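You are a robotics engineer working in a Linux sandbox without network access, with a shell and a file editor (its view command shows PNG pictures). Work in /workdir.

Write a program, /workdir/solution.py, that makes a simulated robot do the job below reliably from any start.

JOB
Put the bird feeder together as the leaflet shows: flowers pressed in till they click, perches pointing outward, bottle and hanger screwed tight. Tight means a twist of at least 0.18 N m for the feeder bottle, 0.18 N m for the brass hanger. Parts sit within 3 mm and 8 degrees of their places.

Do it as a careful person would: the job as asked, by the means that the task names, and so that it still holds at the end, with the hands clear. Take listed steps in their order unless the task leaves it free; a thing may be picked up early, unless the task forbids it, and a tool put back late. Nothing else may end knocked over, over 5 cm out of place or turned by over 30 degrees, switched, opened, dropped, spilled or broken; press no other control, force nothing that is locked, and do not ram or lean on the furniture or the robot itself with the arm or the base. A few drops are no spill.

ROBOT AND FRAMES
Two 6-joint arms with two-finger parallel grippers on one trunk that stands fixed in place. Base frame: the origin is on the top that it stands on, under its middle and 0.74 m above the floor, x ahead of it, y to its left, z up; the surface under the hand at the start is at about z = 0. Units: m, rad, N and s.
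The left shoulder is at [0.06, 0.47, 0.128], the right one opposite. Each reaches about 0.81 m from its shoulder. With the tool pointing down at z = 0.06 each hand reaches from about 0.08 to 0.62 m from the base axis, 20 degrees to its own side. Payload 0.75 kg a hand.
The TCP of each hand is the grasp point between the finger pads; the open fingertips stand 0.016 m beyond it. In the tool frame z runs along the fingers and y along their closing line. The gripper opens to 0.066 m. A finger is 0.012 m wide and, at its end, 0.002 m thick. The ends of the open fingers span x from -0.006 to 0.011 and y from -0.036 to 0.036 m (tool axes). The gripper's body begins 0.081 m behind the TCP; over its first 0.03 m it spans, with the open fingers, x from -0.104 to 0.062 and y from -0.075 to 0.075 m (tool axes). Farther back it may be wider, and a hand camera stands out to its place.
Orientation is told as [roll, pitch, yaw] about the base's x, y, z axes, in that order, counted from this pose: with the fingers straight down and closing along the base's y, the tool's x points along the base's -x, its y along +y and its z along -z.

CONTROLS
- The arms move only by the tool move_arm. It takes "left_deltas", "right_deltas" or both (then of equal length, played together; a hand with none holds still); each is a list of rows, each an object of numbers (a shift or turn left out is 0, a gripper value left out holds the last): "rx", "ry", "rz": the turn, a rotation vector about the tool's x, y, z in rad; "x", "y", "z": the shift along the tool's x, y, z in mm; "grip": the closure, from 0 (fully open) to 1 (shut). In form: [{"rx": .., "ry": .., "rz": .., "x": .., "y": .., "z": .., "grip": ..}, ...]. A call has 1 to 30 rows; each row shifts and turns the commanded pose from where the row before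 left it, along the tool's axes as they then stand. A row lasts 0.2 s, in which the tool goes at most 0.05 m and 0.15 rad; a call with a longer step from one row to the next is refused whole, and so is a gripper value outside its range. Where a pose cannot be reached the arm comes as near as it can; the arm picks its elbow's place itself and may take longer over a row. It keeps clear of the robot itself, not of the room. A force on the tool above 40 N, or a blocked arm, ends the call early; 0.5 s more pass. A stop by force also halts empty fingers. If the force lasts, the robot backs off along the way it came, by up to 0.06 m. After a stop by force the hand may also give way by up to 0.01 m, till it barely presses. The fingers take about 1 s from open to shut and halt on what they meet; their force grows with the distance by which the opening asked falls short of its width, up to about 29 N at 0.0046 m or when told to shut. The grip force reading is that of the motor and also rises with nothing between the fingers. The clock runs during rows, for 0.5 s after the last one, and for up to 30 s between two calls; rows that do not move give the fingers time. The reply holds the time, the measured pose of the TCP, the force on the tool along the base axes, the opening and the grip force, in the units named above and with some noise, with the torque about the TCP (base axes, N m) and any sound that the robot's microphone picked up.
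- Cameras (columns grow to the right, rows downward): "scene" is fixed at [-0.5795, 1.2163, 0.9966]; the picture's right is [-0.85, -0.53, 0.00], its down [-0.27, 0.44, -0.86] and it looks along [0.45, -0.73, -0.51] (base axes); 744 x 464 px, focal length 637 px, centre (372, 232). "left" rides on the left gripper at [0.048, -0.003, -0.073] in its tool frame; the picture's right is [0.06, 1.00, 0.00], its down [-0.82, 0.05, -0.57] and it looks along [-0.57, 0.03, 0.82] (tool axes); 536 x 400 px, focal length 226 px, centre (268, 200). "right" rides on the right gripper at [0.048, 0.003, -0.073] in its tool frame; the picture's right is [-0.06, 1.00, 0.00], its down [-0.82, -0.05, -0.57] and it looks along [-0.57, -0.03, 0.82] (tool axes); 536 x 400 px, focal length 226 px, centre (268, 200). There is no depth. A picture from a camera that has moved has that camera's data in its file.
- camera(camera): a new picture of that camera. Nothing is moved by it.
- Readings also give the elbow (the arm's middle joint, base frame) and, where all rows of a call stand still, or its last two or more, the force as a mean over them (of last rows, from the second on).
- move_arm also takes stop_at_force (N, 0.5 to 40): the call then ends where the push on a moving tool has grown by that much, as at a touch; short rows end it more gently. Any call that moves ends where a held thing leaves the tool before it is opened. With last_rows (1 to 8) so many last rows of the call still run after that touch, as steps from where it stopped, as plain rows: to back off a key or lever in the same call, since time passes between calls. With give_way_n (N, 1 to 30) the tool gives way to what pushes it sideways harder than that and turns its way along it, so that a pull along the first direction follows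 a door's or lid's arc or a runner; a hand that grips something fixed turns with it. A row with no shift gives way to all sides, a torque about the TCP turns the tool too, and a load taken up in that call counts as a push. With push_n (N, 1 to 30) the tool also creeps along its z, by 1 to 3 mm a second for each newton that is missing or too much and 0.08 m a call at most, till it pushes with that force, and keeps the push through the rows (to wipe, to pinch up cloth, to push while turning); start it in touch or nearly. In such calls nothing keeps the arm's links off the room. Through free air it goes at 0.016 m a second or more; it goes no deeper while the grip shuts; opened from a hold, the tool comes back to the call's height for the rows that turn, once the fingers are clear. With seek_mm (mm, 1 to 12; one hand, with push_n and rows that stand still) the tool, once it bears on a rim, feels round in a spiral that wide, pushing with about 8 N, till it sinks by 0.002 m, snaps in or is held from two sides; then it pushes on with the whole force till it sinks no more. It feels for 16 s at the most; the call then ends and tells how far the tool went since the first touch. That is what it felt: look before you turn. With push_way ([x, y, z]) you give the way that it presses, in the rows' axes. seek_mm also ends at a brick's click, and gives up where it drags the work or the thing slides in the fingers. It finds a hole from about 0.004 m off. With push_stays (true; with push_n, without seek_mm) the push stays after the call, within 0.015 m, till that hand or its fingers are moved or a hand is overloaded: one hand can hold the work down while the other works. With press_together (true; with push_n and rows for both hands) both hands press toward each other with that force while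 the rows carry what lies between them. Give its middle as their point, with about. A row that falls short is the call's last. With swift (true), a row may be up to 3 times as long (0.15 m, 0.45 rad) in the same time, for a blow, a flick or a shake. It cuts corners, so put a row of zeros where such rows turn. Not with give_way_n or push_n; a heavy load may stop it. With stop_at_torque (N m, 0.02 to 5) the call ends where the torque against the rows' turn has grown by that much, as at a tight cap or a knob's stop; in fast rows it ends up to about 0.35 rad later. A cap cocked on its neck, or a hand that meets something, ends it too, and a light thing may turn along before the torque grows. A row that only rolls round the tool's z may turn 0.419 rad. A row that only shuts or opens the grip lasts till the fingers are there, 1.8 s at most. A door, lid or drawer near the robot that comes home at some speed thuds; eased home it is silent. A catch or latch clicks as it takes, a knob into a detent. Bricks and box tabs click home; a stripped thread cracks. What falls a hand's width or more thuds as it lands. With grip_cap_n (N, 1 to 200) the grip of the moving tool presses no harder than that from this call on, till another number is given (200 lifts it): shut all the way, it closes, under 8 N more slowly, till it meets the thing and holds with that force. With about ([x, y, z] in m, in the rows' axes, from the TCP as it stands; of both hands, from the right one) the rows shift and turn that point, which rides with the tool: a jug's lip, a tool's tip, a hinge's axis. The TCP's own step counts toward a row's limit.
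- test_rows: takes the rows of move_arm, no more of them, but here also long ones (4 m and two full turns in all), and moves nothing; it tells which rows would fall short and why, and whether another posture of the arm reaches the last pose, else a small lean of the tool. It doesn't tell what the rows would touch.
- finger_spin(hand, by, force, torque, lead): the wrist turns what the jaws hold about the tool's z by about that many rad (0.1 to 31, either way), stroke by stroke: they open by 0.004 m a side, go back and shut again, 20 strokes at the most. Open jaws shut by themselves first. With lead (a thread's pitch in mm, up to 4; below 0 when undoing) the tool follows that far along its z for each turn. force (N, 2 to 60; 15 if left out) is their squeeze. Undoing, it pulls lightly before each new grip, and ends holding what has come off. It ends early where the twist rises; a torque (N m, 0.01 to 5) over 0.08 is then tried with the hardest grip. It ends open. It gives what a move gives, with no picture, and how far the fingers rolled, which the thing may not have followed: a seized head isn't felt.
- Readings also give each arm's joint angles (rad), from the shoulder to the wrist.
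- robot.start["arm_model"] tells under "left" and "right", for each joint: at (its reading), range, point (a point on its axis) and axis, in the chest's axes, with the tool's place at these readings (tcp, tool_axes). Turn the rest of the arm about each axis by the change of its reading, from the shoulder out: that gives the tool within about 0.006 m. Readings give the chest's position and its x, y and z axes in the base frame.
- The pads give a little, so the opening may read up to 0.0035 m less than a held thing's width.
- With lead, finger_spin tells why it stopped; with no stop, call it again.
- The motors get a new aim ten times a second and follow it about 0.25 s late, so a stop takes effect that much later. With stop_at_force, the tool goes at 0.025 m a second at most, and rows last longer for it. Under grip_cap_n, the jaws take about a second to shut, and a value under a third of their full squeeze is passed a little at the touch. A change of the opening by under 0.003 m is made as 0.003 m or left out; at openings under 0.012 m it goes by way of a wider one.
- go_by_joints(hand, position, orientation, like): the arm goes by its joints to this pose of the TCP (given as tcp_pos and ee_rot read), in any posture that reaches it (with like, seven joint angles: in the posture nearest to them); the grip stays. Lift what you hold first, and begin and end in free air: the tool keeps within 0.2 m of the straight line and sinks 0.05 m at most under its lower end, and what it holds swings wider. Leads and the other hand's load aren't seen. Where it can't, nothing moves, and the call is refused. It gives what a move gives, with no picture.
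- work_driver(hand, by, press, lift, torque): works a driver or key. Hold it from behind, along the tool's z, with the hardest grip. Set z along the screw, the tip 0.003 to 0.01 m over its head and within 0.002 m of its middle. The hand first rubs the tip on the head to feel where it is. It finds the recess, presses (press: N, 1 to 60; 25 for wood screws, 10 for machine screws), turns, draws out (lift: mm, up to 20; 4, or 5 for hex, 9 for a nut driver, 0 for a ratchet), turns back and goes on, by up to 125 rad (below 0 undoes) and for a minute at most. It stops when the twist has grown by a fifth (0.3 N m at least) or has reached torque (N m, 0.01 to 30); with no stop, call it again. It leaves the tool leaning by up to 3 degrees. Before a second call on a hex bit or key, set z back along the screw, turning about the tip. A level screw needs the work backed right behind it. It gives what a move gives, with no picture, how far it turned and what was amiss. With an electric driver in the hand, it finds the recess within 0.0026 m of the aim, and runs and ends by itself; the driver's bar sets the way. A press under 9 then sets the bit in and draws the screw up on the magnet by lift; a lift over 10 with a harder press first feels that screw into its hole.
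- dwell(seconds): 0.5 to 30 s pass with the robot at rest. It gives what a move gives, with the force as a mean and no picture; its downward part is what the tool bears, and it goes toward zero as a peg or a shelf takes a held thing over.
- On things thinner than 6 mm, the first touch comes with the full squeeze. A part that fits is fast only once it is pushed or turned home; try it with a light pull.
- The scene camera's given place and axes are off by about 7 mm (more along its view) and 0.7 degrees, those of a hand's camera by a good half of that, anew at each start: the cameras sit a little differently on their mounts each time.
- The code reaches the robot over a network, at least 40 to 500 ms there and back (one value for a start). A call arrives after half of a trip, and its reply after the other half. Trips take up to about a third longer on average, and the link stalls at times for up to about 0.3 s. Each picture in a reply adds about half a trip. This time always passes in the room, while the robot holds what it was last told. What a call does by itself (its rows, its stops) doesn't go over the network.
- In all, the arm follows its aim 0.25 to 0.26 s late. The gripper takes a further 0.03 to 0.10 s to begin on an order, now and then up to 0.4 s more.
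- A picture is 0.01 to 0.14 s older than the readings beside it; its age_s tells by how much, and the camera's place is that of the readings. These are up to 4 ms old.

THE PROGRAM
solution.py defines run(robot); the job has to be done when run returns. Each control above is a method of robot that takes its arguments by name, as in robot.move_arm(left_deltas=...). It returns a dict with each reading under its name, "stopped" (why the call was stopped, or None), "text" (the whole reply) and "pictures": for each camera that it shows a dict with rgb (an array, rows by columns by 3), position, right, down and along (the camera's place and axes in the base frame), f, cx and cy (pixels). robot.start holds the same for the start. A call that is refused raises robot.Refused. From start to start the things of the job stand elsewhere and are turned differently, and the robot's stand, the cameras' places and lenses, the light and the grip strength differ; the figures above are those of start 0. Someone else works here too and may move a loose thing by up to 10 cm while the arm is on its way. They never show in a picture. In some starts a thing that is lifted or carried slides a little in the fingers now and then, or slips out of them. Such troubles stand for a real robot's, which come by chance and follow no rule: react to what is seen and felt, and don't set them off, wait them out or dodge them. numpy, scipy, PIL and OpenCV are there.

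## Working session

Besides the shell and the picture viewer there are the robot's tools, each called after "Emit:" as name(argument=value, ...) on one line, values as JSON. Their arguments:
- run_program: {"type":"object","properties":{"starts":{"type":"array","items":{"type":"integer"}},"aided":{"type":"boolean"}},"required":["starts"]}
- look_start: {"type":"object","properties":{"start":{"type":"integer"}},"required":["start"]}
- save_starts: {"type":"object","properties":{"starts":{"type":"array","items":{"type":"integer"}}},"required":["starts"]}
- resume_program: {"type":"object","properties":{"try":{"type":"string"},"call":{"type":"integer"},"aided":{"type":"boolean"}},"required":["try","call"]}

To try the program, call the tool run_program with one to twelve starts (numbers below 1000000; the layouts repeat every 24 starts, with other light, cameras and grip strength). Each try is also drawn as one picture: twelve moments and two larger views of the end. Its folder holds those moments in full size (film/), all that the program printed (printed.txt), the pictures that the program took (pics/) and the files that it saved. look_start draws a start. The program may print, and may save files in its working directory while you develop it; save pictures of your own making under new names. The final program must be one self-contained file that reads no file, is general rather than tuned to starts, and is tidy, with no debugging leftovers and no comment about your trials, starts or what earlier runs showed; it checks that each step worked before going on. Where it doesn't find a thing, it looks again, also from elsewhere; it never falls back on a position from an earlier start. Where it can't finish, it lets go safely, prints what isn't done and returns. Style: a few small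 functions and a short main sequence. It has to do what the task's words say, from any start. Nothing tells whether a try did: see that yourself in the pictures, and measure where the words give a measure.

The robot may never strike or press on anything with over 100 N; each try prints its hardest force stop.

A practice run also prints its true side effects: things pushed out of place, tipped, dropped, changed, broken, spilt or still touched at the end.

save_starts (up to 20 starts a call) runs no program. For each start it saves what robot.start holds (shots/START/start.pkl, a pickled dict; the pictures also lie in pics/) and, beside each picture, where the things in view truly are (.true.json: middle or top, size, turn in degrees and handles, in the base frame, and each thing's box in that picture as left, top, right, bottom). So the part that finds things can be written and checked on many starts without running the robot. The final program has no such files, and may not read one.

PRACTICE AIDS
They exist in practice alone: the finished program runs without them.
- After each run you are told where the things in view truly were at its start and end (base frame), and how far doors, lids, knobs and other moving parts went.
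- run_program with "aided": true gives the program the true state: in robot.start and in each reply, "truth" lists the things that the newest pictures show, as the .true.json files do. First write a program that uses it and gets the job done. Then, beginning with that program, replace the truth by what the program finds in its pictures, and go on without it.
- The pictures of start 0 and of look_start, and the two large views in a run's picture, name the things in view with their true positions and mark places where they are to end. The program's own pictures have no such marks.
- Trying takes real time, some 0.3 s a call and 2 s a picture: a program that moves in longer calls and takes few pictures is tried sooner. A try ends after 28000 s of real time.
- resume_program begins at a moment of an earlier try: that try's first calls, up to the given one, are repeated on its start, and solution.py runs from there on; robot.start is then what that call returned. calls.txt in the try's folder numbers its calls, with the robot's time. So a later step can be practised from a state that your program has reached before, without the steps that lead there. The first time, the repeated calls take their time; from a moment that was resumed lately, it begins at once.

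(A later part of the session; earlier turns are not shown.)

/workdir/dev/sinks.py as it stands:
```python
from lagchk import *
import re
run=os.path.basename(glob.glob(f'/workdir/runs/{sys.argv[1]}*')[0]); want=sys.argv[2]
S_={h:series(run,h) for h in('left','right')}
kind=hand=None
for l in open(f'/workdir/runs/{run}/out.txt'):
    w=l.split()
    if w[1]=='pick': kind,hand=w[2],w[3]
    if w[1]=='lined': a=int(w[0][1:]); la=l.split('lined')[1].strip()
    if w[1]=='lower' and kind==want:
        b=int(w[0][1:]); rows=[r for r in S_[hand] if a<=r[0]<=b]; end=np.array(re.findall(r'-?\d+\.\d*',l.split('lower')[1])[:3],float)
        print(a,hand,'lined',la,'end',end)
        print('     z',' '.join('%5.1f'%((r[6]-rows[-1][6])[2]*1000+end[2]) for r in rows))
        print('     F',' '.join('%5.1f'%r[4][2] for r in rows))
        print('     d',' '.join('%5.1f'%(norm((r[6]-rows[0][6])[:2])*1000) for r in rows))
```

```bash
cd /workdir; cat runs/023_start38/out.txt | cut -c1-200 | head -330
```

```text
#55 site [290.  60.   0.] []
#58 plan dish [407.93  79.72  21.53] 0 left tilts 15 15 7 [290.  60.   0.]
#65 pick dish left miss [ 0.74 -0.42 -0.32] q 0.86 open 0.0312 33.4
#69 held dish [0.85 0.39 0.41] [-0.04  0.1   0.02] q 0.83 473 474 open 0.0312
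#71 put [0.   2.1  0.23] [9.5, -16.7, 6.7]
#73 site [290.  60.   0.] []
#76 CHECKPOINT flower0 76
#78 plan flower [236.12 188.95  12.55] 0 left tilts 15 15 3 [265.45 101.38  26.22]
#87 pick flower left miss [-1.85 -0.22 -1.67] q 0.63 open 0.0264 32.8
#90 held flower [-0.08  0.27 -0.16] [0.02 0.04 0.22] q 0.64 53 53 open 0.0264
#90 dish [-0.2   0.46  0.58] [ 0.14  0.05 -0.  ] 0.86 255
#94 lined [-0.13 -0.18 -0.34]
#104    TEXT move_arm heard: snap
#104 lower [ 2.16 -0.01  0.41] [2.3, -3.5, 14.9]
#108 in place flower [ 0.71 -0.1   0.49] [ 0.07  0.65 -0.62] 0.61 53 colour 0.88 dish 0.77
#108 CHECKPOINT flower1 108
#111 plan flower [423.   326.24  12.39] 0 left tilts 15 15 2 [334.37  82.53  26.96]
#119 pick flower left miss [-0.7  -0.45 -0.91] q 0.63 open 0.0262 33.6
#122 held flower [-0.09  0.5   0.46] [-0.    0.03  0.3 ] q 0.63 52 52 open 0.0262
#122 dish [ 0.15 -0.15 -0.45] [ 0.36 -0.1   0.02] 0.75 253
#130 lined [-0.3  -0.36 -0.93]
#137 lower [ 0.93 -0.25  3.7 ] [9.2, -12.7, 16.3]
#138    TEXT move_arm heard: snap
#138 bear 16 [ 1.02 -0.26 -0.48] [-8.0, 10.0, 15.2]
#142 in place flower [0.1  0.12 0.51] [-0.08  0.17  0.32] 0.62 54 colour 0.92 dish 0.75
#142 CHECKPOINT flower2 142
#145 plan flower [485.55 325.11  12.39] 0 left tilts 15 15 1 [316.    14.05  26.58]
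#151 pick flower left miss [-0.02  0.24 -0.31] q 0.63 open 0.0264 32.6
#155 held flower [ 0.08  0.39 -0.28] [0.02 0.03 0.21] q 0.62 51 51 open 0.0264
#155 dish [0.39 0.65 0.26] [-0.28  0.04  0.04] 0.83 266
#157 lined [ 0.41 -0.83 -0.05]
#164 lower [-1.25  0.35  6.2 ] [0.0, -2.6, 14.2]
#165 bear 16 [-0.64 -0.06  3.99] [6.9, -15.1, 16.6]
#166    TEXT move_arm heard: snap
#166 bear 24 [ 1.78 -0.09 -0.56] [13.0, -25.4, 27.2]
#170 in place flower [0.46 0.   0.39] [-0.08  0.64 -0.38] 0.63 55 colour 0.91 dish 0.73
#170 CHECKPOINT flower3 170
#173 plan flower [180.74 398.21  12.41] 0 left tilts 15 15 0 [247.5   32.19  26.9 ]
#182 pick flower left miss [-0.85 -1.01 -0.26] q 0.64 open 0.0264 32.6
#185 held flower [ 0.1   0.37 -0.03] [0.02 0.1  0.13] q 0.59 48 54 open 0.0264
#185 dish [-0.65 -0.11 -0.02] [ 0.1   0.25 -0.17] 0.65 247
#194 lined [0.18 0.94 0.58]
#197 lower [0.29 0.51 8.15] [-1.0, -0.5, 7.1]
#200 held flower [-0.12  0.03  0.33] [ 0.    4.93 -0.03] q 0.67 46 55 open 0.0264
#200 dish [-0.18 -0.25 -0.31] [-0.07  0.05  0.06] 0.65 249
#202 lined [-0.17  0.19 -1.04]
#206 lower [0.73 0.9  7.66] [1.1, -6.8, 13.7]
#207 bear 16 [0.83 0.9  7.56] [0.0, -2.8, 22.7]
#208    TEXT move_arm heard: snap
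#208 bear 24 [ 0.48  0.52 -0.3 ] [4.1, -9.2, 25.1]
#212 in place flower [-0.16  0.07  0.32] [-0.05  0.07  0.04] 0.63 55 colour 0.92 dish 0.69
#212 CHECKPOINT perch0 212
#215 plan perch [ 306.66 -336.12    8.54] 26 right tilts 26 0 1 [331.77 -11.24  10.81]
#221 pick perch right miss [-0.72  0.02 -1.15] q 0.75 open 0.0148 32.7
#225 held perch [0.12 0.81 0.47] [ 0.02 -0.24  0.3 ] q 0.73 64 65 open 0.0148
#225 dish [-0.08 -0.74 -0.76] [ 0.27  0.58 -0.14] 0.68 148
#233 lined [-0.43  0.27  0.64]
#241 lower [1.28 1.28 9.13] [3.9, 4.3, 15.4]
#244 held perch [ 0.04 -0.03  0.04] [ 0.03 -0.19 -0.07] q 0.7 60 65 open 0.0148
#244 dish [ 0.57 -0.08 -0.07] [0.04 0.04 0.71] 0.69 155
#249 lined [-0.06 -0.76 -0.2 ]
#258 lower [ 0.96 -0.17  0.08] [4.4, 3.9, 6.0]
#260 held perch [ 0.08 -0.18  0.06] [ 0.05 -0.1  -0.46] q 0.61 54 56 open 0.0148
#260 dish [-0.14 -0.04 -0.05] [-0.14 -0.2  -0.28] 0.65 128
#260 over [ 0.68 -0.01 -0.28] [ 0.03 -0.34  0.62]
#263 in place perch [ 0.02 -0.06  0.37] [-0.33 -0.09  0.41] 0.67 80 colour 0.78 dish 0.69
#263 CHECKPOINT perch1 263
#266 plan perch [ 425.12 -280.81    8.49] 25 right tilts 25 0 0 [221.33  16.73   9.49]
#275 pick perch right miss [-1.2   0.43  0.41] q 0.82 open 0.0148 32.9
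#279 held perch [0.12 0.68 3.83] [-0.04  0.22 -0.44] q 0.53 48 52 open 0.0148
#279 dish [-0.56  1.64 -0.33] [ 0.01 -0.06  0.07] 0.74 165
#282 lined [ 0.42 -0.07  0.87]
#290 lower [ 1.57 -1.36  7.99] [2.8, 9.2, 15.3]
#292 held perch [-0.2   0.06  0.08] [-0.02  0.2   0.15] q 0.57 49 55 open 0.0148
#292 dish [-0.2   1.42 -0.14] [-0.04  0.07 -1.55] 0.69 145
#292 over [ 1.1  -0.53  8.61] [-0.22  0.17  1.62]
#295 held perch [-0.18  0.01  0.06] [-0.02  0.22  0.03] q 0.58 50 54 open 0.0148
#295 dish [ 0.42 -0.12 -0.05] [ 0.02 -0.08  0.11] 0.73 167
#297 lined [-0.05 -0.1   0.98]
#307 lower [ 1.89 -0.28 -0.89] [1.3, 4.1, 6.7]
#309 held perch [-0.18  0.    0.07] [-0.02  0.21  0.02] q 0.59 51 54 open 0.0148
#309 dish [-0.45  0.11  0.05] [-0.11  0.11 -0.3 ] 0.69 133
#309 over [ 1.77 -0.33 -0.86] [-0.28  0.02  0.47]
#312 in place perch [ 0.38 -0.12  0.11] [0.54 2.44 0.38] 0.64 73 colour 0.67 dish 0.72
#312 CHECKPOINT perch2 312
#315 plan perch [148.5  -70.49   7.99] 26 left tilts 11 15 1 [252.33 125.63   9.21]
#327 pick perch left miss [-2.19 -0.55 -2.07] q 0.7 open 0.0148 33.1
#330 held perch [0.02 0.35 1.27] [ 0.09  0.04 -0.04] q 0.87 158 161 open 0.0148
#330 dish [0.44 0.14 0.71] [-0.26 -0.5   0.07] 0.66 114
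#333 lined [ 0.15  0.61 -0.25]
#338 lower [ 0.12  0.61 11.43] [2.6, -2.4, 11.9]
#341 held perch [-0.01  0.03 -0.01] [ 0.09  0.04 -0.03] q 0.86 157 159 open 0.0148
#341 dish [-0.08 -0.   -0.01] [-0.03  0.01 -0.06] 0.67 116
#343 lined [-0.32 -0.41  0.18]
#349 lower [-0.09 -0.45 11.49] [2.5, -4.3, 16.8]
#352 held perch [-0.01  0.02  0.04] [ 0.07  0.06 -0.01] q 0.87 159 161 open 0.0148
#352 dish [-0.01  0.09  0.25] [-0.02  0.01  0.  ] 0.65 112
#355 lined [0.44 0.18 1.33]
#361 lower [ 0.08 -0.06 10.98] [1.8, -3.3, 10.8]
#364 held perch [ 0.01  0.01 -0.18] [ 0.07  0.04 -0.01] q 0.85 155 156 open 0.0148
#364 dish [ 0.05 -0.04 -0.24] [ 0.03 -0.01  0.02] 0.66 115
#370 lined [ 0.61 -0.23  0.62]
#375 lower [ 0.1   0.72 11.71] [2.9, -7.5, 14.2]
#378 held perch [-0.03  0.02  0.24] [0.06 0.04 0.01] q 0.86 158 159 open 0.0148
#378 dish [ 0.01 -0.07  0.15] [0.03 0.03 0.01] 0.65 117
#380 lined [ 0.51 -0.11  1.2 ]
#387 lower [-0.29 -1.02 11.45] [3.7, -7.4, 17.3]
#388 SETBACK the perch does not go down to its seat
#390 held perch [-0.03  0.1   3.9 ] [ 0.01 -0.1  -0.02] q 0.78 139 146 open 0.0148
#392 put [-2.69  0.28 -1.82] [-0.1, -2.4, -1.7]
#401 plan perch [149.24 -71.37   8.37] 26 left tilts 11 15 1 [251.6  125.95  10.67]
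#408 pick perch left miss [-2.58 -0.28 -0.6 ] q 0.71 open 0.0148 33.3
#411 held perch [0.41 0.38 0.23] [ 0.1   0.14 -0.23] q 0.86 159 161 open 0.0148
#411 dish [-0.11  1.05 -0.48] [-0.03 -0.1  -0.08] 0.66 112
#413 lined [0.36 0.18 0.13]
#426 lower [0.43 0.23 2.26] [2.2, -4.6, 22.3]
#428 held perch [-0.04  0.06  0.33] [ 0.12  0.07 -0.08] q 0.86 159 160 open 0.0148
#428 dish [-0.09 -0.96  0.7 ] [-0.   -0.14  0.04] 0.62 115
#428 over [0.4  0.2  1.96] [-0.03 -0.74  0.6 ]
#431 in place perch [ 0.94  0.41 -0.16] [0.29 1.97 0.2 ] 0.77 118 colour 0.75 dish 0.67
#431 CHECKPOINT perch3 431
#438 plan perch [449.2  -72.64   7.35] 27 left tilts 42 15 0 [361.11  95.83  10.65]
#447 pick perch left miss [-1.72  2.47 -0.38] q 0.8 open 0.0148 33.0
#451 held perch [ 0.11  0.39 -0.03] [ 0.02  0.19 -0.5 ] q 0.84 172 175 open 0.0148
#451 dish [-0.03  0.02 -0.26] [-0.37  0.03  0.1 ] 0.69 148
#459 lined [-0.1   0.71  1.09]
#469 lower [ 0.08 -0.16  0.41] [1.1, -2.6, 5.9]
#471 held perch [ 0.01 -0.06 -0.27] [ 0.09 -0.07  0.19] q 0.85 174 173 open 0.0148
#471 dish [-0.18 -0.21 -0.03] [ 0.04  0.   -0.04] 0.52 120
#471 over [0.07 0.65 1.03] [0.54 0.1  0.14]
#474 in place perch [0.41 0.07 0.78] [ 1.02  1.88 -0.01] 0.77 133 colour 0.82 dish 0.67
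#477 in place perch [-0.11 -0.04  0.53] [-0.07 -0.05  0.2 ] 0.68 75 colour 0.85 dish 0.74
#477 in place perch [0.29 0.05 0.57] [-0.23  0.67 -0.21] 0.65 54 colour 0.59 dish 0.74
#477 in place perch [ 0.25 -0.08  0.09] [0.14 0.29 0.98] 0.34 10 colour 0.2 dish 0.74
#479 in place perch [ 0.93  0.17 -1.9 ] [-0.72  1.82 -0.26] 0.78 77 colour 0.77 dish 0.75
#479 in place perch [ 0.28 -0.2   2.56] [0.31 0.24 0.28] 0.52 28 colour 0.69 dish 0.74
#479 CHECKPOINT seal0 479
#481 plan seal [399.35 219.39   5.81] 0 left tilts 0 0 0 [291.15  56.49  24.7 ]
#490 pick seal left miss [ 0.6   0.74 -2.12] q 0.79 open 0.046 7.3
#494 held seal [-0.33  0.3   1.97] [-0.01  0.45  0.74] q 0.69 156 173 open 0.046
#494 dish [0.42 0.24 0.5 ] [ 0.06  0.24 -0.  ] 0.6 266
#497 lined [ 0.63 -0.04 -0.27]
#509 lower [-1.09 -1.19  0.97] [1.7, -3.4, 7.0]
#511 held seal [-0.58  0.11 -1.91] [-0.21 -0.12 -1.32] q 0.33 73 75 open 0.046
#511 dish [-0.12  0.04 -0.18] [-0.01 -0.14  0.1 ] 0.53 290
#511 over [ 0.3  -0.67  3.99] [ 0.96 -0.81  2.36]
#514 in place seal [ 0.02 -0.28  0.48] [ 0.39 -1.41  0.71] 0.44 89 colour 0.64 dish 0.63
#514 CHECKPOINT bottle0 514
#517 plan bottle [338.79 467.92  27.89] 90 left tilts 50 40 None [340. 475.   0.]
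#526 pick bottle left miss [ 1.18 -0.42 -1.04] q 0.44 open 0.0568 32.6
#530 held bottle [1.29 0.08 0.2 ] [-0.07 -0.07 -0.02] q 0.35 103 110 open 0.0568
#532 put [-1.31 -0.8   0.03] [-6.1, -2.5, -3.9]
#536 plan bottle [338.27 475.95  76.12] 0 left tilts 0 0 0 [290.93  56.17  39.66]
#547 pick bottle left miss [-0.72  0.79 -1.34] q 0.63 open 0.0562 33.0
#550 held bottle [ 0.86  0.35 -0.89] [ 1.04  0.38 -1.29] q 0.52 185 188 open 0.0562
#550 dish [ 0.03  0.11 -0.02] [ 0.05  0.   -0.01] 0.76 206
#559 lined [ 1.01 -0.32 -3.41]
#562 lower [-0.32 -1.03  9.56] [5.1, -10.8, 20.0]
#563 borne [292.9   56.16 153.27] q5 -2.778 F [3.9, -10.5, 22.4] twist 0.134 open 0.056 33.6 brace [-0.8, 1.0, 0.4]
#565 first turn [297.28  57.17 150.41] q5 2.789 F [-6.0, 12.4, 3.0] twist 0.066 open 0.056 32.9 brace [0.0, 0.6, 0.1]
#566 held bottle [-0.15 -0.05  0.07] [-0.38  0.33 -1.13] q 0.53 191 191 open 0.056
#566 dish [-6.03  2.21 -0.46] [ 0.03 -0.24 -6.86] 0.66 198
#566 over [-0.24 -0.62  6.96] [-0.25 -0.06 49.65]
#570 in place bottle [-0.54 -1.07  0.05] [-0.5   0.23 -0.76] 0.44 112 colour 0.96 dish 0.6
#572 dish [-0.1   0.02  0.12] [0.03 0.01 0.01] 0.62 321
#577 regrip miss [ 0.53 -0.92  0.96]
#579 regripped [299.18  57.69 150.07] q5 -2.804 F [-3.4, 5.2, 0.0] twist -0.056 open 0.0568 17.6 brace [-0.6, -1.1, 0.4]
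#581 stroke [298.98  57.69 148.78] q5 -1.759 F [-1.1, -2.0, 13.9] twist 0.021 open 0.0568 18.6 brace [-0.3, 1.0, 0.3]
#582 stroke [298.78  57.99 148.39] q5 -0.7 F [-2.0, 0.9, 14.2] twist 0.041 open 0.0568 17.8 brace [-0.1, -0.6, -0.1]
#583 stroke [298.97  58.29 147.79] q5 0.362 F [4.4, -9.7, 20.1] twist 0.056 open 0.0568 18.1 brace [0.0, 0.7, 0.6]
#584 stroke [299.07  58.19 147.09] q5 1.425 F [1.7, -5.5, 16.6] twist 0.088 open 0.0568 18.5 brace [-0.8, 0.3, -0.7]
#585 stroke [299.07  57.99 146.5 ] q5 2.485 F [1.8, -5.5, 16.7] twist 0.056 open 0.0568 18.2 brace [-0.3, 0.4, -0.1]
#588 dish [-0.92 -0.17 -0.11] [-0.03 -0.05  0.04] 0.61 418
#591 regrip miss [ 0.99 -0.62  1.01]
#593 regripped [299.67  57.89 147.28] q5 -2.807 F [-1.4, -1.2, 0.6] twist 0.021 open 0.0566 17.7 brace [-0.3, -0.2, 0.0]
#595 stroke [298.97  58.19 146.09] q5 -1.761 F [-2.1, 1.7, 13.1] twist 0.071 open 0.0566 17.9 brace [0.0, 0.3, -0.3]
#596 stroke [298.97  58.49 145.6 ] q5 -0.704 F [0.3, -3.4, 17.4] twist 0.047 open 0.0566 17.8 brace [0.5, -0.3, 0.3]
#597 stroke [299.17  58.39 144.8 ] q5 0.357 F [2.3, -9.5, 17.0] twist 0.038 open 0.0566 17.3 brace [-0.3, 0.3, 0.0]
#598 stroke [299.56  58.59 144.19] q5 1.417 F [4.1, -9.7, 18.8] twist 0.039 open 0.0566 17.3 brace [-0.7, 0.1, 0.1]
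#599 stroke [299.66  58.69 143.79] q5 2.48 F [1.7, -6.7, 15.5] twist 0.035 open 0.0566 17.8 brace [-0.3, -0.2, 0.8]
#602 dish [-0.43  0.25  0.06] [0.01 0.01 0.06] 0.62 422
#604 regrip miss [ 0.52 -0.8   0.92]
#606 regripped [299.77  58.   144.28] q5 -2.807 F [0.2, -1.4, -0.5] twist -0.039 open 0.0568 17.7 brace [0.8, 0.5, 1.1]
#608 stroke [299.07  57.9  143.47] q5 -1.764 F [-2.2, 2.7, 12.3] twist 0.053 open 0.0568 18.5 brace [-0.5, -0.4, -0.1]
#609 stroke [298.97  58.7  142.88] q5 -0.703 F [-1.7, 3.3, 11.9] twist 0.016 open 0.0568 17.8 brace [0.2, -0.8, 0.6]
#610 stroke [300.35  59.89 141.8 ] q5 0.33 F [1.9, -5.3, 14.8] twist 0.538 open 0.0568 18.0 brace [0.6, 0.0, 0.1]
#615 in place perch [ 0.14  0.15 -0.45] [-0.55  0.27  0.4 ] 0.42 19 colour 0.76 dish 0.65
#615 in place perch [ 0.39  0.27 -0.47] [0.34 0.89 0.32] 0.71 62 colour 0.6 dish 0.65
#615 in place perch [ 0.33  0.26 -1.14] [0.5  1.58 0.69] 0.74 70 colour 0.71 dish 0.65
#615 in place perch [-0.16  0.21 -0.91] [-0.02  0.05  0.49] 0.69 14 colour 0.62 dish 0.65
#621 SETBACK the left arm is blocked on its way
#623    TEXT move_arm left hand out of reach, approached as far as the arm can: row 1 (row 1: joint 5 at its end (1 is at the shoulder); short by 0.007 m and 0.105 rad)
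#652 in place perch [-0.02  0.44  0.26] [-0.13  0.24  0.11] 0.53 29 colour 0.74 dish 0.65
#652 in place perch [ 0.15  0.39 -0.04] [-0.22  0.45 -0.01] 0.61 43 colour 0.52 dish 0.65
#652 in place perch [ 0.11  0.24 -0.06] [-0.24  0.35  0.61] 0.59 53 colour 0.54 dish 0.65
#652 in place perch [0.1  0.34 0.29] [0.09 0.44 0.37] 0.68 60 colour 0.73 dish 0.65
#652 CHECKPOINT moat0 652
#654 plan moat [192.14 518.4   10.42] 0 left tilts 15 15 0 [300.45  59.78 158.69]
#660 pick moat left miss [-1.37  0.14 -1.56] q 0.92 open 0.0532 15.7
#664 held moat [-0.13  0.44  0.87] [-0.04  0.17 -0.12] q 0.76 228 231 open 0.0528
#664 dish [-0.14  0.06 -0.08] [-0.09  0.01  0.2 ] 0.58 165
#667 lined [ 0.15 -0.4  -0.27]
#685 lower [ 0.04 -0.38  0.86] [4.2, -6.4, 13.3]
#687 held moat [ 0.   -0.   -0.06] [-0.03 -0.04 -0.25] q 0.77 231 230 open 0.0528
#687 dish [-0.16  0.08 -0.05] [ 0.14  0.21 -0.23] 0.75 122
#687 over [-0.27 -0.53  1.02] [0.07 0.25 0.7 ]
#690 in place moat [0.09 0.04 0.07] [ 0.23 -0.41  1.04] 0.84 227 colour 0.91 dish 0.82
#690 CHECKPOINT hanger0 690
#694 plan hanger [ 494.5  -233.32    8.93] 108 right tilts 53 40 None [195.21 -98.01   3.38]
#701 pick hanger right miss [-1.7   0.32 -0.46] q 0.72 open 0.0248 33.0
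#705 held hanger [ 1.38  0.92 -1.31] [ 3.28  0.44 -2.86] q 0.57 85 104 open 0.0246
#707 put [-1.32  0.77 -1.3 ] [-0.6, -0.3, -1.9]
#712 plan hanger [196.93 -97.73  22.72] 0 right tilts 0 15 None [ 190.   -101.02    3.38]
#719 pick hanger right miss [-1.4  -0.69 -0.75] q 0.54 open 0.0248 33.2
#722 held hanger [ 0.04  1.02 -0.33] [ 0.21  0.09 -0.15] q 0.76 75 78 open 0.0248
#724 put [-0.86 -0.95 -1.16] [0.9, 4.5, 1.4]
#729 plan hanger [190.74 -98.47  22.55] 1 right tilts 1 15 None [ 190.   -101.02    3.38]
#735 pick hanger right miss [-0.42  1.18 -0.42] q 0.64 open 0.0248 33.6
#739 held hanger [-0.47  0.98 -0.86] [ 0.04 -0.02  3.47] q 0.61 64 62 open 0.0244
#741 put [-1.08 -0.94 -0.81] [-2.2, -5.3, -1.1]
#746 plan hanger [190.83 -99.05  22.66] 1 right tilts 1 15 None [ 190.   -101.02    3.38]
#754 pick hanger right miss [ 1.41 -0.59 -0.31] q 0.58 open 0.0246 33.7
#758 held hanger [-0.56  1.03  0.21] [ 0.08 -0.16  0.96] q 0.74 75 75 open 0.0246
#760 put [-0.99 -2.36 -1.29] [4.5, 13.6, 3.3]
#765 plan hanger [190.76 -99.49  22.46] 1 right tilts 1 15 None [ 190.   -101.02    3.38]
#773 pick hanger right miss [-0.99  0.93  0.12] q 0.64 open 0.0248 33.1
#777 held hanger [-0.28  0.83 -0.54] [ 0.02 -0.02 -0.25] q 0.75 76 77 open 0.0248
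#779 put [-1.73 -1.48 -1.03] [-2.4, -9.8, -3.1]
#784 plan hanger [191.45 -98.37  22.44] 1 right tilts 1 15 None [ 190.   -101.02    3.38]
#794 pick hanger right miss [-1.78 -0.14  0.04] q 0.62 open 0.0248 33.4
#798 held hanger [ 0.53  0.87 -0.7 ] [ 0.1   0.14 -0.09] q 0.77 76 78 open 0.0248
#800 put [-1.68 -1.81 -1.05] [-2.5, -7.9, -2.2]
#802 SETBACK the hanger could not be got into the right grip
#808 plan hanger [192.25 -97.94  22.56] 1 right tilts 1 15 None [ 190.   -101.02    3.38]
#817 pick hanger right miss [-1.8   0.68  0.47] q 0.66 open 0.0248 32.8
#820 held hanger [0.52 0.7  6.08] [-0.04  0.03  0.64] q 0.62 59 47 open 0.0248
#822 put [-1.38 -3.22 -1.24] [1.3, 7.7, 3.8]
#827 plan hanger [190.68 -98.11  22.47] 0 right tilts 0 15 None [ 190.   -101.02    3.38]
#835 pick hanger right miss [-1.07  1.12  0.88] q 0.6 open 0.0248 33.2
#839 held hanger [-0.13  0.81 -0.68] [-0.09 -0.   -0.02] q 0.77 80 79 open 0.0248
#841 put [-1.41 -2.66 -1.  ] [3.2, 11.0, 5.8]
#846 plan hanger [192.6  -98.9   22.83] 1 right tilts 1 15 None [ 190.   -101.02    3.38]
#855 pick hanger right miss [ 0.31 -1.06  1.26] q 0.63 open 0.0248 32.9
#859 held hanger [-0.84  0.98 -0.2 ] [-0.03 -0.23  0.09] q 0.73 75 77 open 0.0248
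#861 put [-1.27 -4.02 -1.25] [1.0, 6.0, 2.8]
#866 plan hanger [191.08 -97.44  22.56] 0 right tilts 0 15 None [ 190.   -101.02    3.38]
#874 pick hanger right miss [-1.43  1.43  0.23] q 0.63 open 0.0248 32.8
#878 held hanger [-0.46  0.78 -0.45] [ 0.06 -0.07 -0.52] q 0.77 77 78 open 0.0248
#880 put [-1.46 -3.47 -1.01] [3.9, 12.8, 7.3]
#885 plan hanger [191.87 -96.69  22.73] 1 right tilts 1 15 None [ 190.   -101.02    3.38]
#895 pick hanger right miss [ 0.65 -0.22  1.77] q 0.62 open 0.0248 33.3
#899 held hanger [-0.38  0.93  0.02] [ 0.04 -0.12  0.82] q 0.68 70 72 open 0.0248
#901 put [-0.96 -3.93 -0.78] [0.9, 3.8, 3.8]
#906 plan hanger [189.47 -99.17  22.59] 0 right tilts 0 15 None [ 190.   -101.02    3.38]
#917 pick hanger right miss [0.02 1.17 1.03] q 0.62 open 0.0248 32.6
#921 held hanger [-0.19  0.56 -0.58] [-0.11 -0.06 -1.43] q 0.75 73 74 open 0.0248
#923 put [-1.17 -3.49 -0.97] [0.6, 1.3, 3.3]
#925 SETBACK the hanger could not be got into the right grip
#954 plan hanger [191.55 -97.66  22.63] 0 right tilts 0 15 None [ 190.   -101.02    3.38]
#965 pick hanger right miss [-1.29  1.29  1.33] q 0.63 open 0.0248 33.1
#969 held hanger [-0.41  0.87 -0.78] [ 0.18 -0.02 -0.2 ] q 0.79 78 78 open 0.0248
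#971 put [-0.97 -2.43 -1.1 ] [1.7, 8.0, 7.5]
#976 plan hanger [191.33 -98.51  22.36] 2 left tilts 2 0 2 [300.37  60.21 184.14]
#986 pick hanger left miss [0.68 1.5  0.18] q 0.68 open 0.0248 33.0
#991 held hanger [ 0.22  0.63 -0.72] [ 0.3  -0.21  1.75] q 0.64 72 80 open 0.0248
#991 dish [ 0.3  -0.17  0.33] [ 0.08 -0.04 -0.3 ] 0.79 331
#996 lined [-0.47  0.19  1.12]
#1006 lower [ 0.16 -0.54  2.96] [10.1, -20.2, 12.0]
#1007 borne [299.91  60.15 201.22] q5 -2.83 F [1.2, -3.4, 15.0] twist -0.022 open 0.0248 33.2 brace [0.3, -0.3, -1.3]
#1009 first turn [299.81  60.57 199.4 ] q5 2.791 F [1.2, -3.6, 13.0] twist 0.087 open 0.0248 33.1 brace [-0.2, -0.4, -0.3]
#1010 held hanger [-0.25  0.08 -0.85] [ 0.25 -0.17 -1.  ] q 0.63 71 67 open 0.0248
#1010 dish [ 0.52 -0.63 -0.5 ] [ 0.08 -0.07  0.2 ] 0.58 261
#1010 over [ 0.06 -0.97  2.6 ] [ 0.46 -0.26 38.33]
#1014 in place hanger [ 0.34 -0.63 -0.92] [0.66 0.82 0.16] 0.56 58 colour 0.84 dish 0.64
#1016 dish [ 0.19 -0.52 -0.05] [-0.    0.   -0.02] 0.62 287
#1020 regrip miss [ 0.6  -0.63  0.6 ]
#1022 regripped [298.81  63.54 202.97] q5 -2.8 F [-0.1, -1.8, -0.3] twist 0.038 open 0.0248 32.7 brace [0.5, -0.3, -1.1]
#1024 stroke [299.81  63.65 202.65] q5 -1.753 F [-4.9, 8.5, 6.7] twist 0.018 open 0.0248 32.9 brace [-0.3, 0.7, 0.1]
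#1025 stroke [299.81  62.75 202.36] q5 -0.696 F [2.1, -3.2, 14.2] twist 0.06 open 0.0248 32.7 brace [-0.7, -0.1, 0.0]
#1026 stroke [298.62  62.05 202.16] q5 0.365 F [2.8, -7.6, 15.6] twist 0.02 open 0.0248 33.4 brace [-0.3, 0.2, -0.2]
#1027 stroke [297.23  61.25 201.67] q5 1.421 F [0.1, -3.8, 15.0] twist 0.013 open 0.0248 32.9 brace [-0.1, 0.8, 0.5]
#1028 stroke [297.22  62.75 201.38] q5 2.484 F [5.7, -12.8, 22.7] twist 0.07 open 0.0248 32.9 brace [0.5, 0.5, -0.4]
#1031 dish [ 0.79 -0.05 -0.05] [ 0.   -0.08 -0.81] 0.59 284
#1033 regrip miss [ 0.14 -0.84 -0.02]
#1035 regripped [299.21  63.04 202.37] q5 -2.8 F [0.4, -1.9, -0.1] twist -0.048 open 0.0246 33.5 brace [1.2, -0.2, 0.3]
#1037 stroke [298.71  63.05 201.57] q5 -1.752 F [-5.3, 6.4, 7.9] twist 0.048 open 0.0246 32.8 brace [0.1, -0.1, -0.9]
#1038 stroke [298.81  62.75 201.36] q5 -0.694 F [0.2, -2.0, 13.8] twist 0.039 open 0.0246 33.7 brace [0.2, -0.3, -0.3]
#1039 stroke [298.51  62.45 200.97] q5 0.365 F [0.1, -3.1, 14.8] twist 0.03 open 0.0246 33.0 brace [-0.1, 0.9, 0.3]
#1040 stroke [298.21  62.55 200.67] q5 1.428 F [7.2, -14.9, 24.7] twist 0.028 open 0.0244 33.2 brace [0.6, 0.0, -0.2]
#1041 stroke [298.11  62.85 200.48] q5 2.48 F [3.1, -7.6, 19.7] twist 0.03 open 0.0244 33.1 brace [0.7, -0.8, 0.5]
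#1044 dish [-0.21 -0.24 -0.07] [-0.02 -0.07 -0.13] 0.58 277
#1046 regrip miss [0.95 0.22 0.66]
#1048 regripped [299.11  62.75 200.66] q5 -2.799 F [5.9, -10.4, 5.9] twist -0.003 open 0.0232 32.7 brace [-0.3, -0.1, -0.4]
#1050 stroke [298.31  62.75 200.17] q5 -1.753 F [-0.8, -3.0, 14.5] twist 0.039 open 0.0232 33.1 brace [0.3, 0.4, 0.4]
#1051 stroke [298.41  62.85 199.97] q5 -0.699 F [7.6, -13.1, 24.1] twist 0.051 open 0.0232 33.1 brace [0.9, -0.2, 1.2]
#1052 stroke [298.41  62.85 199.57] q5 0.364 F [-7.1, 11.3, 5.1] twist 0.053 open 0.0232 33.2 brace [-0.1, 0.5, -0.8]
#1053 stroke [298.51  62.75 199.37] q5 1.423 F [7.7, -16.5, 24.6] twist 0.036 open 0.0232 33.2 brace [0.8, 0.2, 0.2]
#1054 stroke [298.51  62.65 199.07] q5 2.485 F [2.5, -6.7, 18.2] twist 0.037 open 0.0232 32.8 brace [0.5, 0.8, 0.4]
#1057 dish [ 0.13 -0.86  0.04] [-0.01 -0.06 -0.09] 0.57 278
#1059 regrip miss [-0.29  0.22  0.52]
#1061 regripped [298.3   63.55 199.37] q5 -2.806 F [0.4, -2.2, 0.0] twist -0.022 open 0.024 32.7 brace [0.6, -0.2, 0.2]
#1063 stroke [298.4   63.36 197.67] q5 -1.754 F [1.0, -3.1, 15.5] twist 0.068 open 0.0232 33.4 brace [0.3, 0.0, -0.8]
#1064 stroke [298.3   63.56 197.37] q5 -0.7 F [6.1, -10.1, 21.0] twist 0.048 open 0.0232 33.7 brace [-0.7, -1.1, 1.5]
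#1065 stroke [298.6   63.76 197.07] q5 0.361 F [6.6, -9.8, 21.3] twist 0.048 open 0.0232 32.8 brace [-0.2, 0.7, -1.3]
#1066 stroke [299.29  64.56 196.67] q5 1.396 F [2.6, -4.8, 15.8] twist 0.52 open 0.024 33.2 brace [0.3, 0.4, -0.8]
#1072 in place perch [ 0.69 -0.04  0.79] [-0.43  0.45 -0.16] 0.36 12 colour 0.71 dish 0.66
#1075 in place perch [ 0.28  0.48 -0.55] [-0.85  0.46  0.73] 0.66 68 colour 0.82 dish 0.66
#1075 in place perch [ 0.49  0.2  -0.15] [0.31 0.84 0.36] 0.67 55 colour 0.57 dish 0.65
#1075 in place perch [ 0.43  0.26 -0.1 ] [0.34 1.22 0.43] 0.73 69 colour 0.7 dish 0.66
#1075 in place perch [0. 0. 0.] [ 0. -0. -0.] 0.0 0 colour 0 dish 0.66
#1078 in place perch [ 0.73  0.32 -2.14] [-0.26  1.52  0.02] 0.75 76 colour 0.8 dish 0.55
```

```bash
cd /workdir/dev; python sinks.py 023_start38 perch; python sinks.py 023_start41 perch; grep -c "slipped" ../runs/0[12]*/out.txt | grep -v ":0"
```

```text
233 right lined [-0.43  0.27  0.64] end [1.28 1.28 9.13]
     z  19.6  16.4  13.7  12.6  11.4  10.7   9.9   9.2   9.1
     F  -0.4   6.4   4.5   5.3   6.2   8.6  14.4  15.6  15.4
     d   0.0   0.9   0.9   0.1   0.3   0.6   1.6   2.0   2.0
249 right lined [-0.06 -0.76 -0.2 ] end [ 0.96 -0.17  0.08]
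     z  18.8  16.3  14.3  12.1  10.9   7.8   6.0   3.8   1.7   0.1
     F  -3.1   6.4   6.1   6.0   7.7   5.5   6.5   6.2   7.0   6.0
     d   0.0   0.3   0.4   0.7   0.7   1.4   1.4   1.5   1.4   1.4
282 right lined [ 0.42 -0.07  0.87] end [ 1.57 -1.36  7.99]
     z  19.9  17.3  14.9  13.1  10.6   9.1   8.7   8.1   8.0
     F  -3.8   5.4   4.7   6.9   5.9   8.2  12.4  14.5  15.3
     d   0.0   0.5   1.2   0.9   1.0   0.9   0.9   1.5   1.6
297 right lined [-0.05 -0.1   0.98] end [ 1.89 -0.28 -0.89]
     z  19.9  16.9  15.2  12.8  11.0   8.3   7.3   5.2   3.1   1.2  -0.9
     F  -1.5   5.8   6.5   5.7   6.4   4.2   6.1   6.9   7.3   6.6   6.7
     d   0.0   1.0   0.9   1.2   1.1   1.6   1.7   1.7   1.6   1.7   1.7
333 left lined [ 0.15  0.61 -0.25] end [ 0.12  0.61 11.43]
     z  18.8  14.3  12.9  12.2  11.8  11.4
     F  -3.4   1.8   3.4   5.6  10.0  11.9
     d   0.0   0.6   0.2   0.4   0.2   0.2
343 left lined [-0.32 -0.41  0.18] end [-0.09 -0.45 11.49]
     z  19.2  15.4  13.9  13.0  12.1  11.8  11.5
     F  -4.1   3.6   5.9   6.7  10.3  11.5  16.8
     d   0.0   0.3   0.9   1.2   0.4   0.2   0.2
355 left lined [0.44 0.18 1.33] end [ 0.08 -0.06 10.98]
     z  20.4  16.9  15.2  14.2  11.9  11.5  11.0
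     F  -0.3   3.6   5.5   5.5   6.7   8.6  10.8
     d   0.0   1.1   1.1   1.3   1.8   1.6   1.6
370 left lined [ 0.61 -0.23  0.62] end [ 0.1   0.72 11.71]
     z  19.7  16.1  14.4  12.5  12.2  11.7
     F  -1.1   3.2   3.3   5.7   9.5  14.2
     d   0.0   0.1   0.1   0.7   0.6   0.1
380 left lined [ 0.51 -0.11  1.2 ] end [-0.29 -1.02 11.45]
     z  20.3  16.6  15.9  14.5  12.9  12.3  11.8  11.4
     F  -0.7   4.0   5.7   5.5   7.2  10.6  13.9  17.3
     d   0.0   0.5   0.7   0.9   1.5   1.0   0.7   0.3
413 left lined [0.36 0.18 0.13] end [0.43 0.23 2.26]
     z  19.2  16.0  14.6  13.1  12.3  11.6   7.6   6.1   4.8   4.2   3.6   3.2   2.4   2.3
     F  -1.0   1.0   3.9   5.1   6.5  10.9   6.8   6.4   6.8  10.0  13.8  17.2  20.0  22.3
     d   0.0   0.5   0.3   0.4   1.1   0.4   0.3   0.2   0.4   0.4   0.2   0.3   0.2   0.1
459 left lined [-0.1   0.71  1.09] end [ 0.08 -0.16  0.41]
     z  20.1  17.5  15.6  14.0  10.9   8.7   8.2   6.4   4.2   1.7   0.4
     F  -0.9   4.8   6.3   6.0   6.0   5.6   6.2   6.9   6.5   5.4   5.9
     d   0.0   1.0   1.3   1.3   1.3   0.5   0.6   0.9   1.5   0.8   0.8
264 right lined [-0.37 -0.11  0.33] end [-0.82 -0.43 10.3 ]
     z  19.3  15.8  14.4  12.5  10.7  10.6  10.3
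     F  -1.0   5.7   5.8   5.7   7.9  11.8  16.2
     d   0.0   0.5   0.8   1.3   0.7   0.7   0.6
274 right lined [-0.27 -0.66 -1.01] end [-0.48 -0.53 11.36]
     z  18.0  14.0  12.1  11.8  11.4
     F  -1.5   5.6   6.6  10.3  10.5
     d   0.0   0.2   0.5   0.2   0.1
290 right lined [0.12 1.05 0.43] end [0.27 0.29 0.98]
     z  19.4  16.7  12.6  12.3  11.4   9.0   6.9   4.4   1.9   1.0
     F  -1.1   7.0   0.3   6.7   6.0   5.9   6.5   6.2   5.9   9.0
     d   0.0   0.7   0.5   0.5   0.6   1.3   1.3   1.4   1.6   1.6
323 left lined [ 0.09 -0.47  0.52] end [ 0.17 -1.22 11.97]
     z  19.5  17.0  15.1  12.5  12.3  12.0
     F  -3.1   4.2   5.3   4.8   8.5  11.5
     d   0.0   0.9   1.3   0.6   0.6   0.6
336 left lined [-0.09  0.2   0.91] end [ 0.61 -0.22  1.  ]
     z  19.9  16.0  14.3  12.8  12.0  11.6  10.9   5.2   3.3   2.5   1.5   1.1   1.0
     F  -2.5   7.0   5.3   6.5   8.8  11.2  15.0   6.4   8.1   8.2  10.4  13.9  16.5
     d   0.0   0.2   0.2   0.2   0.3   0.2   0.5   0.8   0.7   0.8   0.9   0.8   0.8
374 right lined [-0.27 -0.67 -0.48] end [-1.54 -0.67  9.42]
     z  18.5  14.6  12.6  10.7   9.5   9.5   9.4
     F  -0.9   5.1   4.8   7.0   6.8  10.3  10.9
     d   0.0   0.7   0.9   1.1   1.2   1.2   1.1
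389 right lined [-0.47 -0.09  1.16] end [-2.77 -0.23  9.88]
     z  20.2  16.4  14.5  11.2  10.0   9.9   9.9
     F  -1.6   5.8   5.8   6.4   6.9   7.6  11.7
     d   0.0   1.8   1.8   2.0   2.1   2.1   2.1
407 right lined [-0.6  -0.53  0.3 ] end [ 2.57 -0.03  0.29]
     z  19.2  12.8  12.0  10.9   9.3   9.0   4.6   3.5   0.3
     F   0.5   2.1   4.6   7.0   7.4   9.6   7.0   6.5   5.1
     d   0.0   0.2   0.1   0.2   1.4   1.7   1.8   2.0   2.1
445 right lined [-1.62  1.24 -5.71] end [-1.    1.84 10.66]
     z  13.3  10.9  10.8  10.7
     F   0.1   8.6  11.5  10.8
     d   0.0   0.5   0.5   0.7
458 right lined [-0.15 -0.28 -0.96] end [ 2.2  -0.07  0.82]
     z  18.0  15.0  11.7  10.4   9.3   8.4   8.0   2.9   0.8
     F  -1.2   5.8   5.8   5.3   6.3   4.1   9.2   6.3   5.8
     d   0.0   0.1   0.2   0.1   0.9   1.6   2.0   2.3   2.2
```

```bash
cd /workdir/dev; python cap.py perch 12.3 023_start38 023_start40 023_start41 022_start2 021_start0 020_start28 020_start31 020_start34 2>&1 | tail -90
```

```text
start38 233 right ['26', '0'] start [-0.5  0.3 19.6] contact [-0.4  0.4 12.6] end [1.3 1.3 9.1] 
start38 249 right ['26', '0'] start [-0.2 -0.9 18.8] contact [-0.4 -0.2 12.1] end [ 1.  -0.2  0.1] OK
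start38 282 right ['25', '0'] start [ 0.3 -0.3 19.9] contact [ 1.2 -0.8 10.6] end [ 1.6 -1.4  8. ] 
start38 297 right ['25', '0'] start [ 0.2 -0.5 19.9] contact [ 1.4 -0.8 12.8] end [ 1.9 -0.3 -0.9] OK
start38 333 left ['11', '15'] start [ 0.3  0.6 18.8] contact [ 0.   0.4 12.2] end [ 0.1  0.6 11.4] 
start38 343 left ['11', '15'] start [-0.3 -0.4 19.2] contact [-0.7 -0.4 12.1] end [-0.1 -0.4 11.5] 
start38 355 left ['11', '15'] start [ 1.7  0.1 20.4] contact [-0.1  0.2 11.9] end [ 0.1 -0.1 11. ] 
start38 370 left ['11', '15'] start [ 0.2  0.8 19.7] contact [-0.4  1.  12.5] end [ 0.1  0.7 11.7] 
start38 380 left ['11', '15'] start [ 0.  -1.1 20.3] contact [-1.5 -0.9 12.9] end [-0.3 -1.  11.4] 
start38 413 left ['11', '15'] start [ 0.4  0.1 19.2] contact [-0.7  0.1 12.3] end [0.4 0.2 2.3] OK
start38 459 left ['42', '15'] start [-0.1  0.6 20.1] contact [ 0.7 -0.5 10.9] end [ 0.1 -0.2  0.4] OK
start40 481 right ['26', '0'] start [ 0.5 -0.3 20.4] contact [ 0.3  0.4 12.3] end [ 0.  -0.1  0.6] OK
start40 517 right ['26', '0'] start [-0.9 -0.1 20.6] contact [-1.8 -0.8 12. ] end [-2.2 -1.  11.7] 
start40 530 right ['26', '0'] start [-0.3 -0.6 19.9] contact [-1.2 -1.7 11.8] end [-0.5 -3.2  9.3] 
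start40 546 right ['26', '0'] start [ 1.4  0.1 20.3] contact [ 1.2 -0.1 11.9] end [ 0.6 -0.8 11.5] 
start40 560 right ['26', '0'] start [-0.4  0.5 20.5] contact [-0.5  0.3 11.7] end [-0.3  0.4  8.8] 
start40 580 right ['26', '0'] start [-0.3 -1.7 20.1] contact [ 0.2 -1.8 12.6] end [ 0.5 -4.8  8.1] 
start40 624 right ['25', '0'] start [-0.5  0.1 19.6] contact [-0.8  0.1 12.2] end [-1.  -0.3 11.7] 
start40 639 right ['25', '0'] start [-0.3 -0.4 19.3] contact [-0.  -0.2 12.2] end [-0.8 -0.8 11.9] 
start40 654 right ['25', '0'] start [ 1.9 -0.2 20.3] contact [ 2.  -0.1 12.1] end [ 2.  -0.1 12. ] 
start40 667 right ['25', '0'] start [-0.2  0.9 19.8] contact [-0.4  0.6 12.3] end [-0.6  0.2 11.6] 
start40 677 right ['25', '0'] start [-0.9 -0.7 19.9] contact [-0.7 -0.5 12.4] end [-1.4 -0.9 12.1] 
start40 717 right ['27', '0'] start [ 0.8 -0.5 19.1] contact [ 0.5 -1.3 12.7] end [ 0.2 -1.8 11.8] 
start40 727 right ['27', '0'] start [ 0.1 -0.2 20.3] contact [ 0.1  0.  12.3] end [-0.3 -0.6 12. ] 
start40 742 right ['27', '0'] start [ 1.3  0.  20.2] contact [ 1.  -0.4 12.3] end [ 1.2 -1.  11.3] 
start40 754 right ['27', '0'] start [-0.3  1.3 20.5] contact [-0.2  1.7 12.6] end [-0.7  2.2 10.5] 
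start40 774 right ['27', '0'] start [-0.4 -1.2 20.3] contact [-1.3 -2.2 12.5] end [-0.9 -3.9 10.5] 
start40 817 right ['25', '0'] start [ 0.3 -0.9 18.8] contact [ 0.3 -1.  12.5] end [ 0.3 -1.2 11.7] 
start40 827 right ['25', '0'] start [ 0.8 -0.4 19. ] contact [ 1.1 -0.4 11.8] end [ 0.8 -1.1 11.1] 
start40 838 right ['25', '0'] start [ 1.8 -0.2 19.7] contact [ 2.  -0.5 12. ] end [ 1.8 -1.1 11.1] 
start40 850 right ['25', '0'] start [ 0.2  0.9 19.5] contact [ 0.7  0.6 11.6] end [ 0.5  0.5 11. ] 
start40 860 right ['25', '0'] start [-0.7 -0.8 19.4] contact [-0.2 -1.2 11.9] end [-0.  -1.8 10.9] 
start40 895 right ['25', '0'] start [ 0.3  0.1 18.2] contact [ 0.8  0.1 12.5] end [ 0.6 -0.3 12.3] 
start40 903 right ['25', '0'] start [ 0.5 -0.2 19.9] contact [ 1.6  0.3 12.5] end [ 0.9 -0.8 12.2] 
start40 915 right ['25', '0'] start [ 1.8 -1.3 19.7] contact [ 2.6 -1.6 12.3] end [ 1.5 -0.4  0.4] OK
start40 949 right ['25', '0'] start [ 0.3  0.8 19.2] contact [-0.9  2.4 12.2] end [-0.6  0.6  0.6] OK
start40 1009 right ['26', '0'] start [-0.5  0.3 18.7] contact [-1.5 -0.9 11.3] end [ 0.  -0.5 -0.5] OK
start41 264 right ['26', '1'] start [-0.4  0.  19.3] contact [-1.3 -1.  12.5] end [-0.8 -0.4 10.3] 
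start41 274 right ['26', '1'] start [-0.3 -0.5 18. ] contact [-0.  -0.9 12.1] end [-0.5 -0.5 11.4] 
start41 290 right ['26', '1'] start [ 1.5  1.3 19.4] contact [ 1.3  1.7 12.6] end [0.3 0.3 1. ] OK
start41 323 left ['12', '15'] start [ 0.1 -0.6 19.5] contact [-0.1 -1.2 12.5] end [ 0.2 -1.2 12. ] 
start41 336 left ['12', '15'] start [-0.1  0.2 19.9] contact [-0.3  0.3 12.8] end [ 0.6 -0.2  1. ] OK
start41 374 right ['25', '0'] start [-0.5 -0.4 18.5] contact [-0.9 -1.3 12.6] end [-1.5 -0.7  9.4] 
start41 389 right ['25', '0'] start [-0.7  0.1 20.2] contact [-2.4 -0.9 11.2] end [-2.8 -0.2  9.9] 
start41 407 right ['25', '0'] start [ 0.6 -0.7 19.2] contact [ 0.5 -0.5 12.8] end [ 2.6 -0.   0.3] OK
start41 445 right ['10', '15'] start [-1.4  1.3 13.3] contact [-1.9  1.4 10.9] end [-1.   1.8 10.7] 
start41 458 right ['10', '15'] start [ 0.  -0.4 18. ] contact [ 0.  -0.7 11.7] end [ 2.2 -0.1  0.8] OK
Traceback (most recent call last):
  File "/workdir/dev/cap.py", line 6, in <module>
    run=os.path.basename(glob.glob(f'/workdir/runs/{r}*')[0]); S_={h:series(run,h) for h in('left','right')}
                                                                     ~~~~~~^^^^^^^
  File "/workdir/dev/lagchk.py", line 6, in series
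    R=types.SimpleNamespace(start=st); a=Arm(R,hand); T=None; out=[]
                                         ~~~^^^^^^^^
  File "/tmp/sol_all.py", line 160, in __init__
    self.given_mount = inv(self.tool) @ camera_pose(robot.start["pictures"][name])
                                                    ~~~~~~~~~~~~~~~~~~~~~~~^^^^^^
KeyError: 'right'
```

```bash
cd /workdir; grep -n "" runs/023_start40/out.txt | sed -n '/flower3/,/perch0/p' | cut -c1-170 | head -90; grep -h "heard" runs/0[12]*/out.txt | sed 's/.*heard://' | sort | uniq -c
```

```text
60:#248 CHECKPOINT flower3 248
61:#252 plan flower [241.61 379.66   9.57] 58 left tilts 28 30 0 [207.37 -47.61  26.75]
62:#263 pick flower left miss [-1.27 -0.91 -3.04] q 0.63 open 0.0264 28.7
63:#267 held flower [-0.2  -0.28 -1.07] [ 0.01  0.   -0.01] q 0.59 49 48 open 0.0264
64:#267 dish [-0.03  0.9   0.12] [-0.44  0.06 -0.3 ] 0.69 312
65:#272 lined [ 0.42 -1.02  0.15]
66:#279 lower [-1.57 -0.15  8.13] [-0.9, -0.8, 10.9]
67:#282 held flower [-0.05 -0.02  0.18] [0.01 0.   0.09] q 0.58 48 48 open 0.0264
68:#282 dish [-0.16 -0.67  0.2 ] [-0.02  0.03  0.57] 0.69 312
69:#289 lined [ 0.45 -0.23  0.67]
70:#294 lower [-0.94 -0.21  9.02] [-1.4, -1.9, 11.2]
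71:#297 held flower [-0.03  0.01  0.07] [0.01 0.   0.09] q 0.57 47 47 open 0.0264
72:#297 dish [-0.63  0.19 -0.28] [-0.02  0.03  0.29] 0.69 311
73:#306 lined [-1.53  1.94 -1.  ]
74:#310 lower [-2.3   3.59  9.88] [-0.7, -2.4, 10.4]
75:#313 held flower [-0.02 -0.01  0.06] [0.01 0.   0.08] q 0.58 48 48 open 0.0264
76:#313 dish [ 0.13 -0.04  0.22] [ 0.06 -0.03  0.06] 0.67 299
77:#320 lined [-0.09 -0.48 -0.91]
78:#324 lower [-1.95 -0.08  9.28] [0.1, -1.9, 9.5]
79:#327 held flower [-0.11  0.01  0.4 ] [0.01 0.   0.18] q 0.59 49 49 open 0.0264
80:#327 dish [-0.54  0.15 -0.08] [-0.05  0.03  0.64] 0.7 314
81:#335 lined [-0.37  0.1  -0.05]
82:#341 lower [-2.18  0.06  7.96] [-0.4, 0.2, 11.5]
83:#342 bear 16 [ 1.06 -0.69  4.24] [2.5, -11.1, 14.7]
84:#343 bear 24 [ 4.03 -1.3   2.35] [2.8, -15.4, 23.7]
85:#344 bear 30 [10.8  -0.97 -1.17] [0.8, -18.3, 28.1]
86:#346 held flower [ 0.11 -0.29  0.81] [-0.    0.    0.27] q 0.07 6 6 open 0.0257
87:#346 dish [ 0.07 -1.92  0.34] [ 0.15 -0.17  2.11] 0.53 191
88:#346 over [ 19.32  -2.83 -11.36] [-1.71 -3.1  -1.19]
89:#346 SETBACK the flower has turned in the fingers
90:#349 held flower [-0.07  0.05 -0.34] [ 0.   -0.   -0.02] q 0.07 6 5 open 0.0257
91:#351 put [ 0.14 -1.97  3.83] [1.7, 2.2, -1.1]
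92:#361 plan flower [222.79 361.94   9.42] 57 left tilts 27 30 0 [209.19 -52.46  26.66]
93:#372 pick flower left miss [-1.6   1.87 -2.52] q 0.65 open 0.0264 29.3
94:#375 held flower [ 0.1  -0.4   0.69] [-0.    0.01  0.07] q 0.6 50 51 open 0.0264
95:#375 dish [-0.23  0.59  0.36] [-0.21  0.18 -0.23] 0.72 283
96:#380 lined [0.15 0.3  0.7 ]
97:#387 lower [-1.59  0.33  6.87] [-0.3, -0.4, 9.8]
98:#388 bear 16 [ 3.39 -0.02  2.96] [1.2, -8.2, 15.2]
99:#389 bear 24 [ 6.98 -0.24  1.24] [4.0, -20.7, 25.0]
100:#390 bear 30 [ 25.76  -2.48 -19.49] [-0.1, -12.3, 24.0]
101:#392 held flower [ 2.93 -0.07  1.52] [-0.06  0.84  0.42] q 0.09 4 8 open 0.0257
102:#392 dish [-0.52 -0.15  0.1 ] [ 0.07 -0.24  0.98] 0.5 180
103:#392 over [ 27.06  -3.01 -18.69] [-1.84 -6.54  0.4 ]
104:#392 SETBACK the flower has turned in the fingers
105:#394 held flower [ 3.01 -0.39  0.85] [ 0.04  1.06 -0.29] q 0.08 4 7 open 0.0257
106:#396 put [2.4  1.44 0.74] [-0.9, 0.0, 0.1]
107:#405 plan flower [244.06 372.31   9.2 ] 57 left tilts 27 30 0 [209.09 -54.08  26.56]
108:#416 pick flower left miss [-0.12 -1.39 -5.76] q 0.6 open 0.0264 28.8
109:#420 held flower [ 0.01 -0.51 -0.19] [0.01 0.   0.27] q 0.57 47 48 open 0.0264
110:#420 dish [0.32 0.69 0.4 ] [-0.35  0.26 -0.23] 0.68 267
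111:#429 lined [-0.59 -0.11  3.41]
112:#436 lower [-4.43  2.03  9.54] [-0.5, -2.7, 9.4]
113:#439 held flower [ 0.06  0.01 -0.09] [0.01 0.   0.37] q 0.58 48 48 open 0.0264
114:#439 dish [-0.32  0.02 -0.08] [0.01 0.03 0.08] 0.68 268
115:#448 lined [ 1.4  -0.16 -1.43]
116:#455 lower [-1.47 -0.61  7.05] [-0.6, -0.2, 13.5]
117:#456 bear 16 [ 3.23 -1.13  1.62] [1.8, -13.8, 16.4]
118:#457 bear 24 [ 4.8  -1.22  0.29] [6.8, -25.7, 23.3]
119:#458 bear 30 [ 8.83 -1.51 -2.66] [5.7, -23.1, 25.8]
120:#460 held flower [ 3.6  -0.01 -1.69] [0.   8.69 0.03] q 0.57 26 51 open 0.0264
121:#460 dish [0.49 1.32 0.45] [-0.07 -0.21 -0.15] 0.68 296
122:#460 over [ 1.55 -0.61  1.08] [-0.73  6.63  0.9 ]
123:#463 in place flower [ 2.48 -0.02  1.33] [0.13 1.62 0.39] 0.6 52 colour 0.82 dish 0.6
124:#463 CHECKPOINT perch0 463
     35  snap
```

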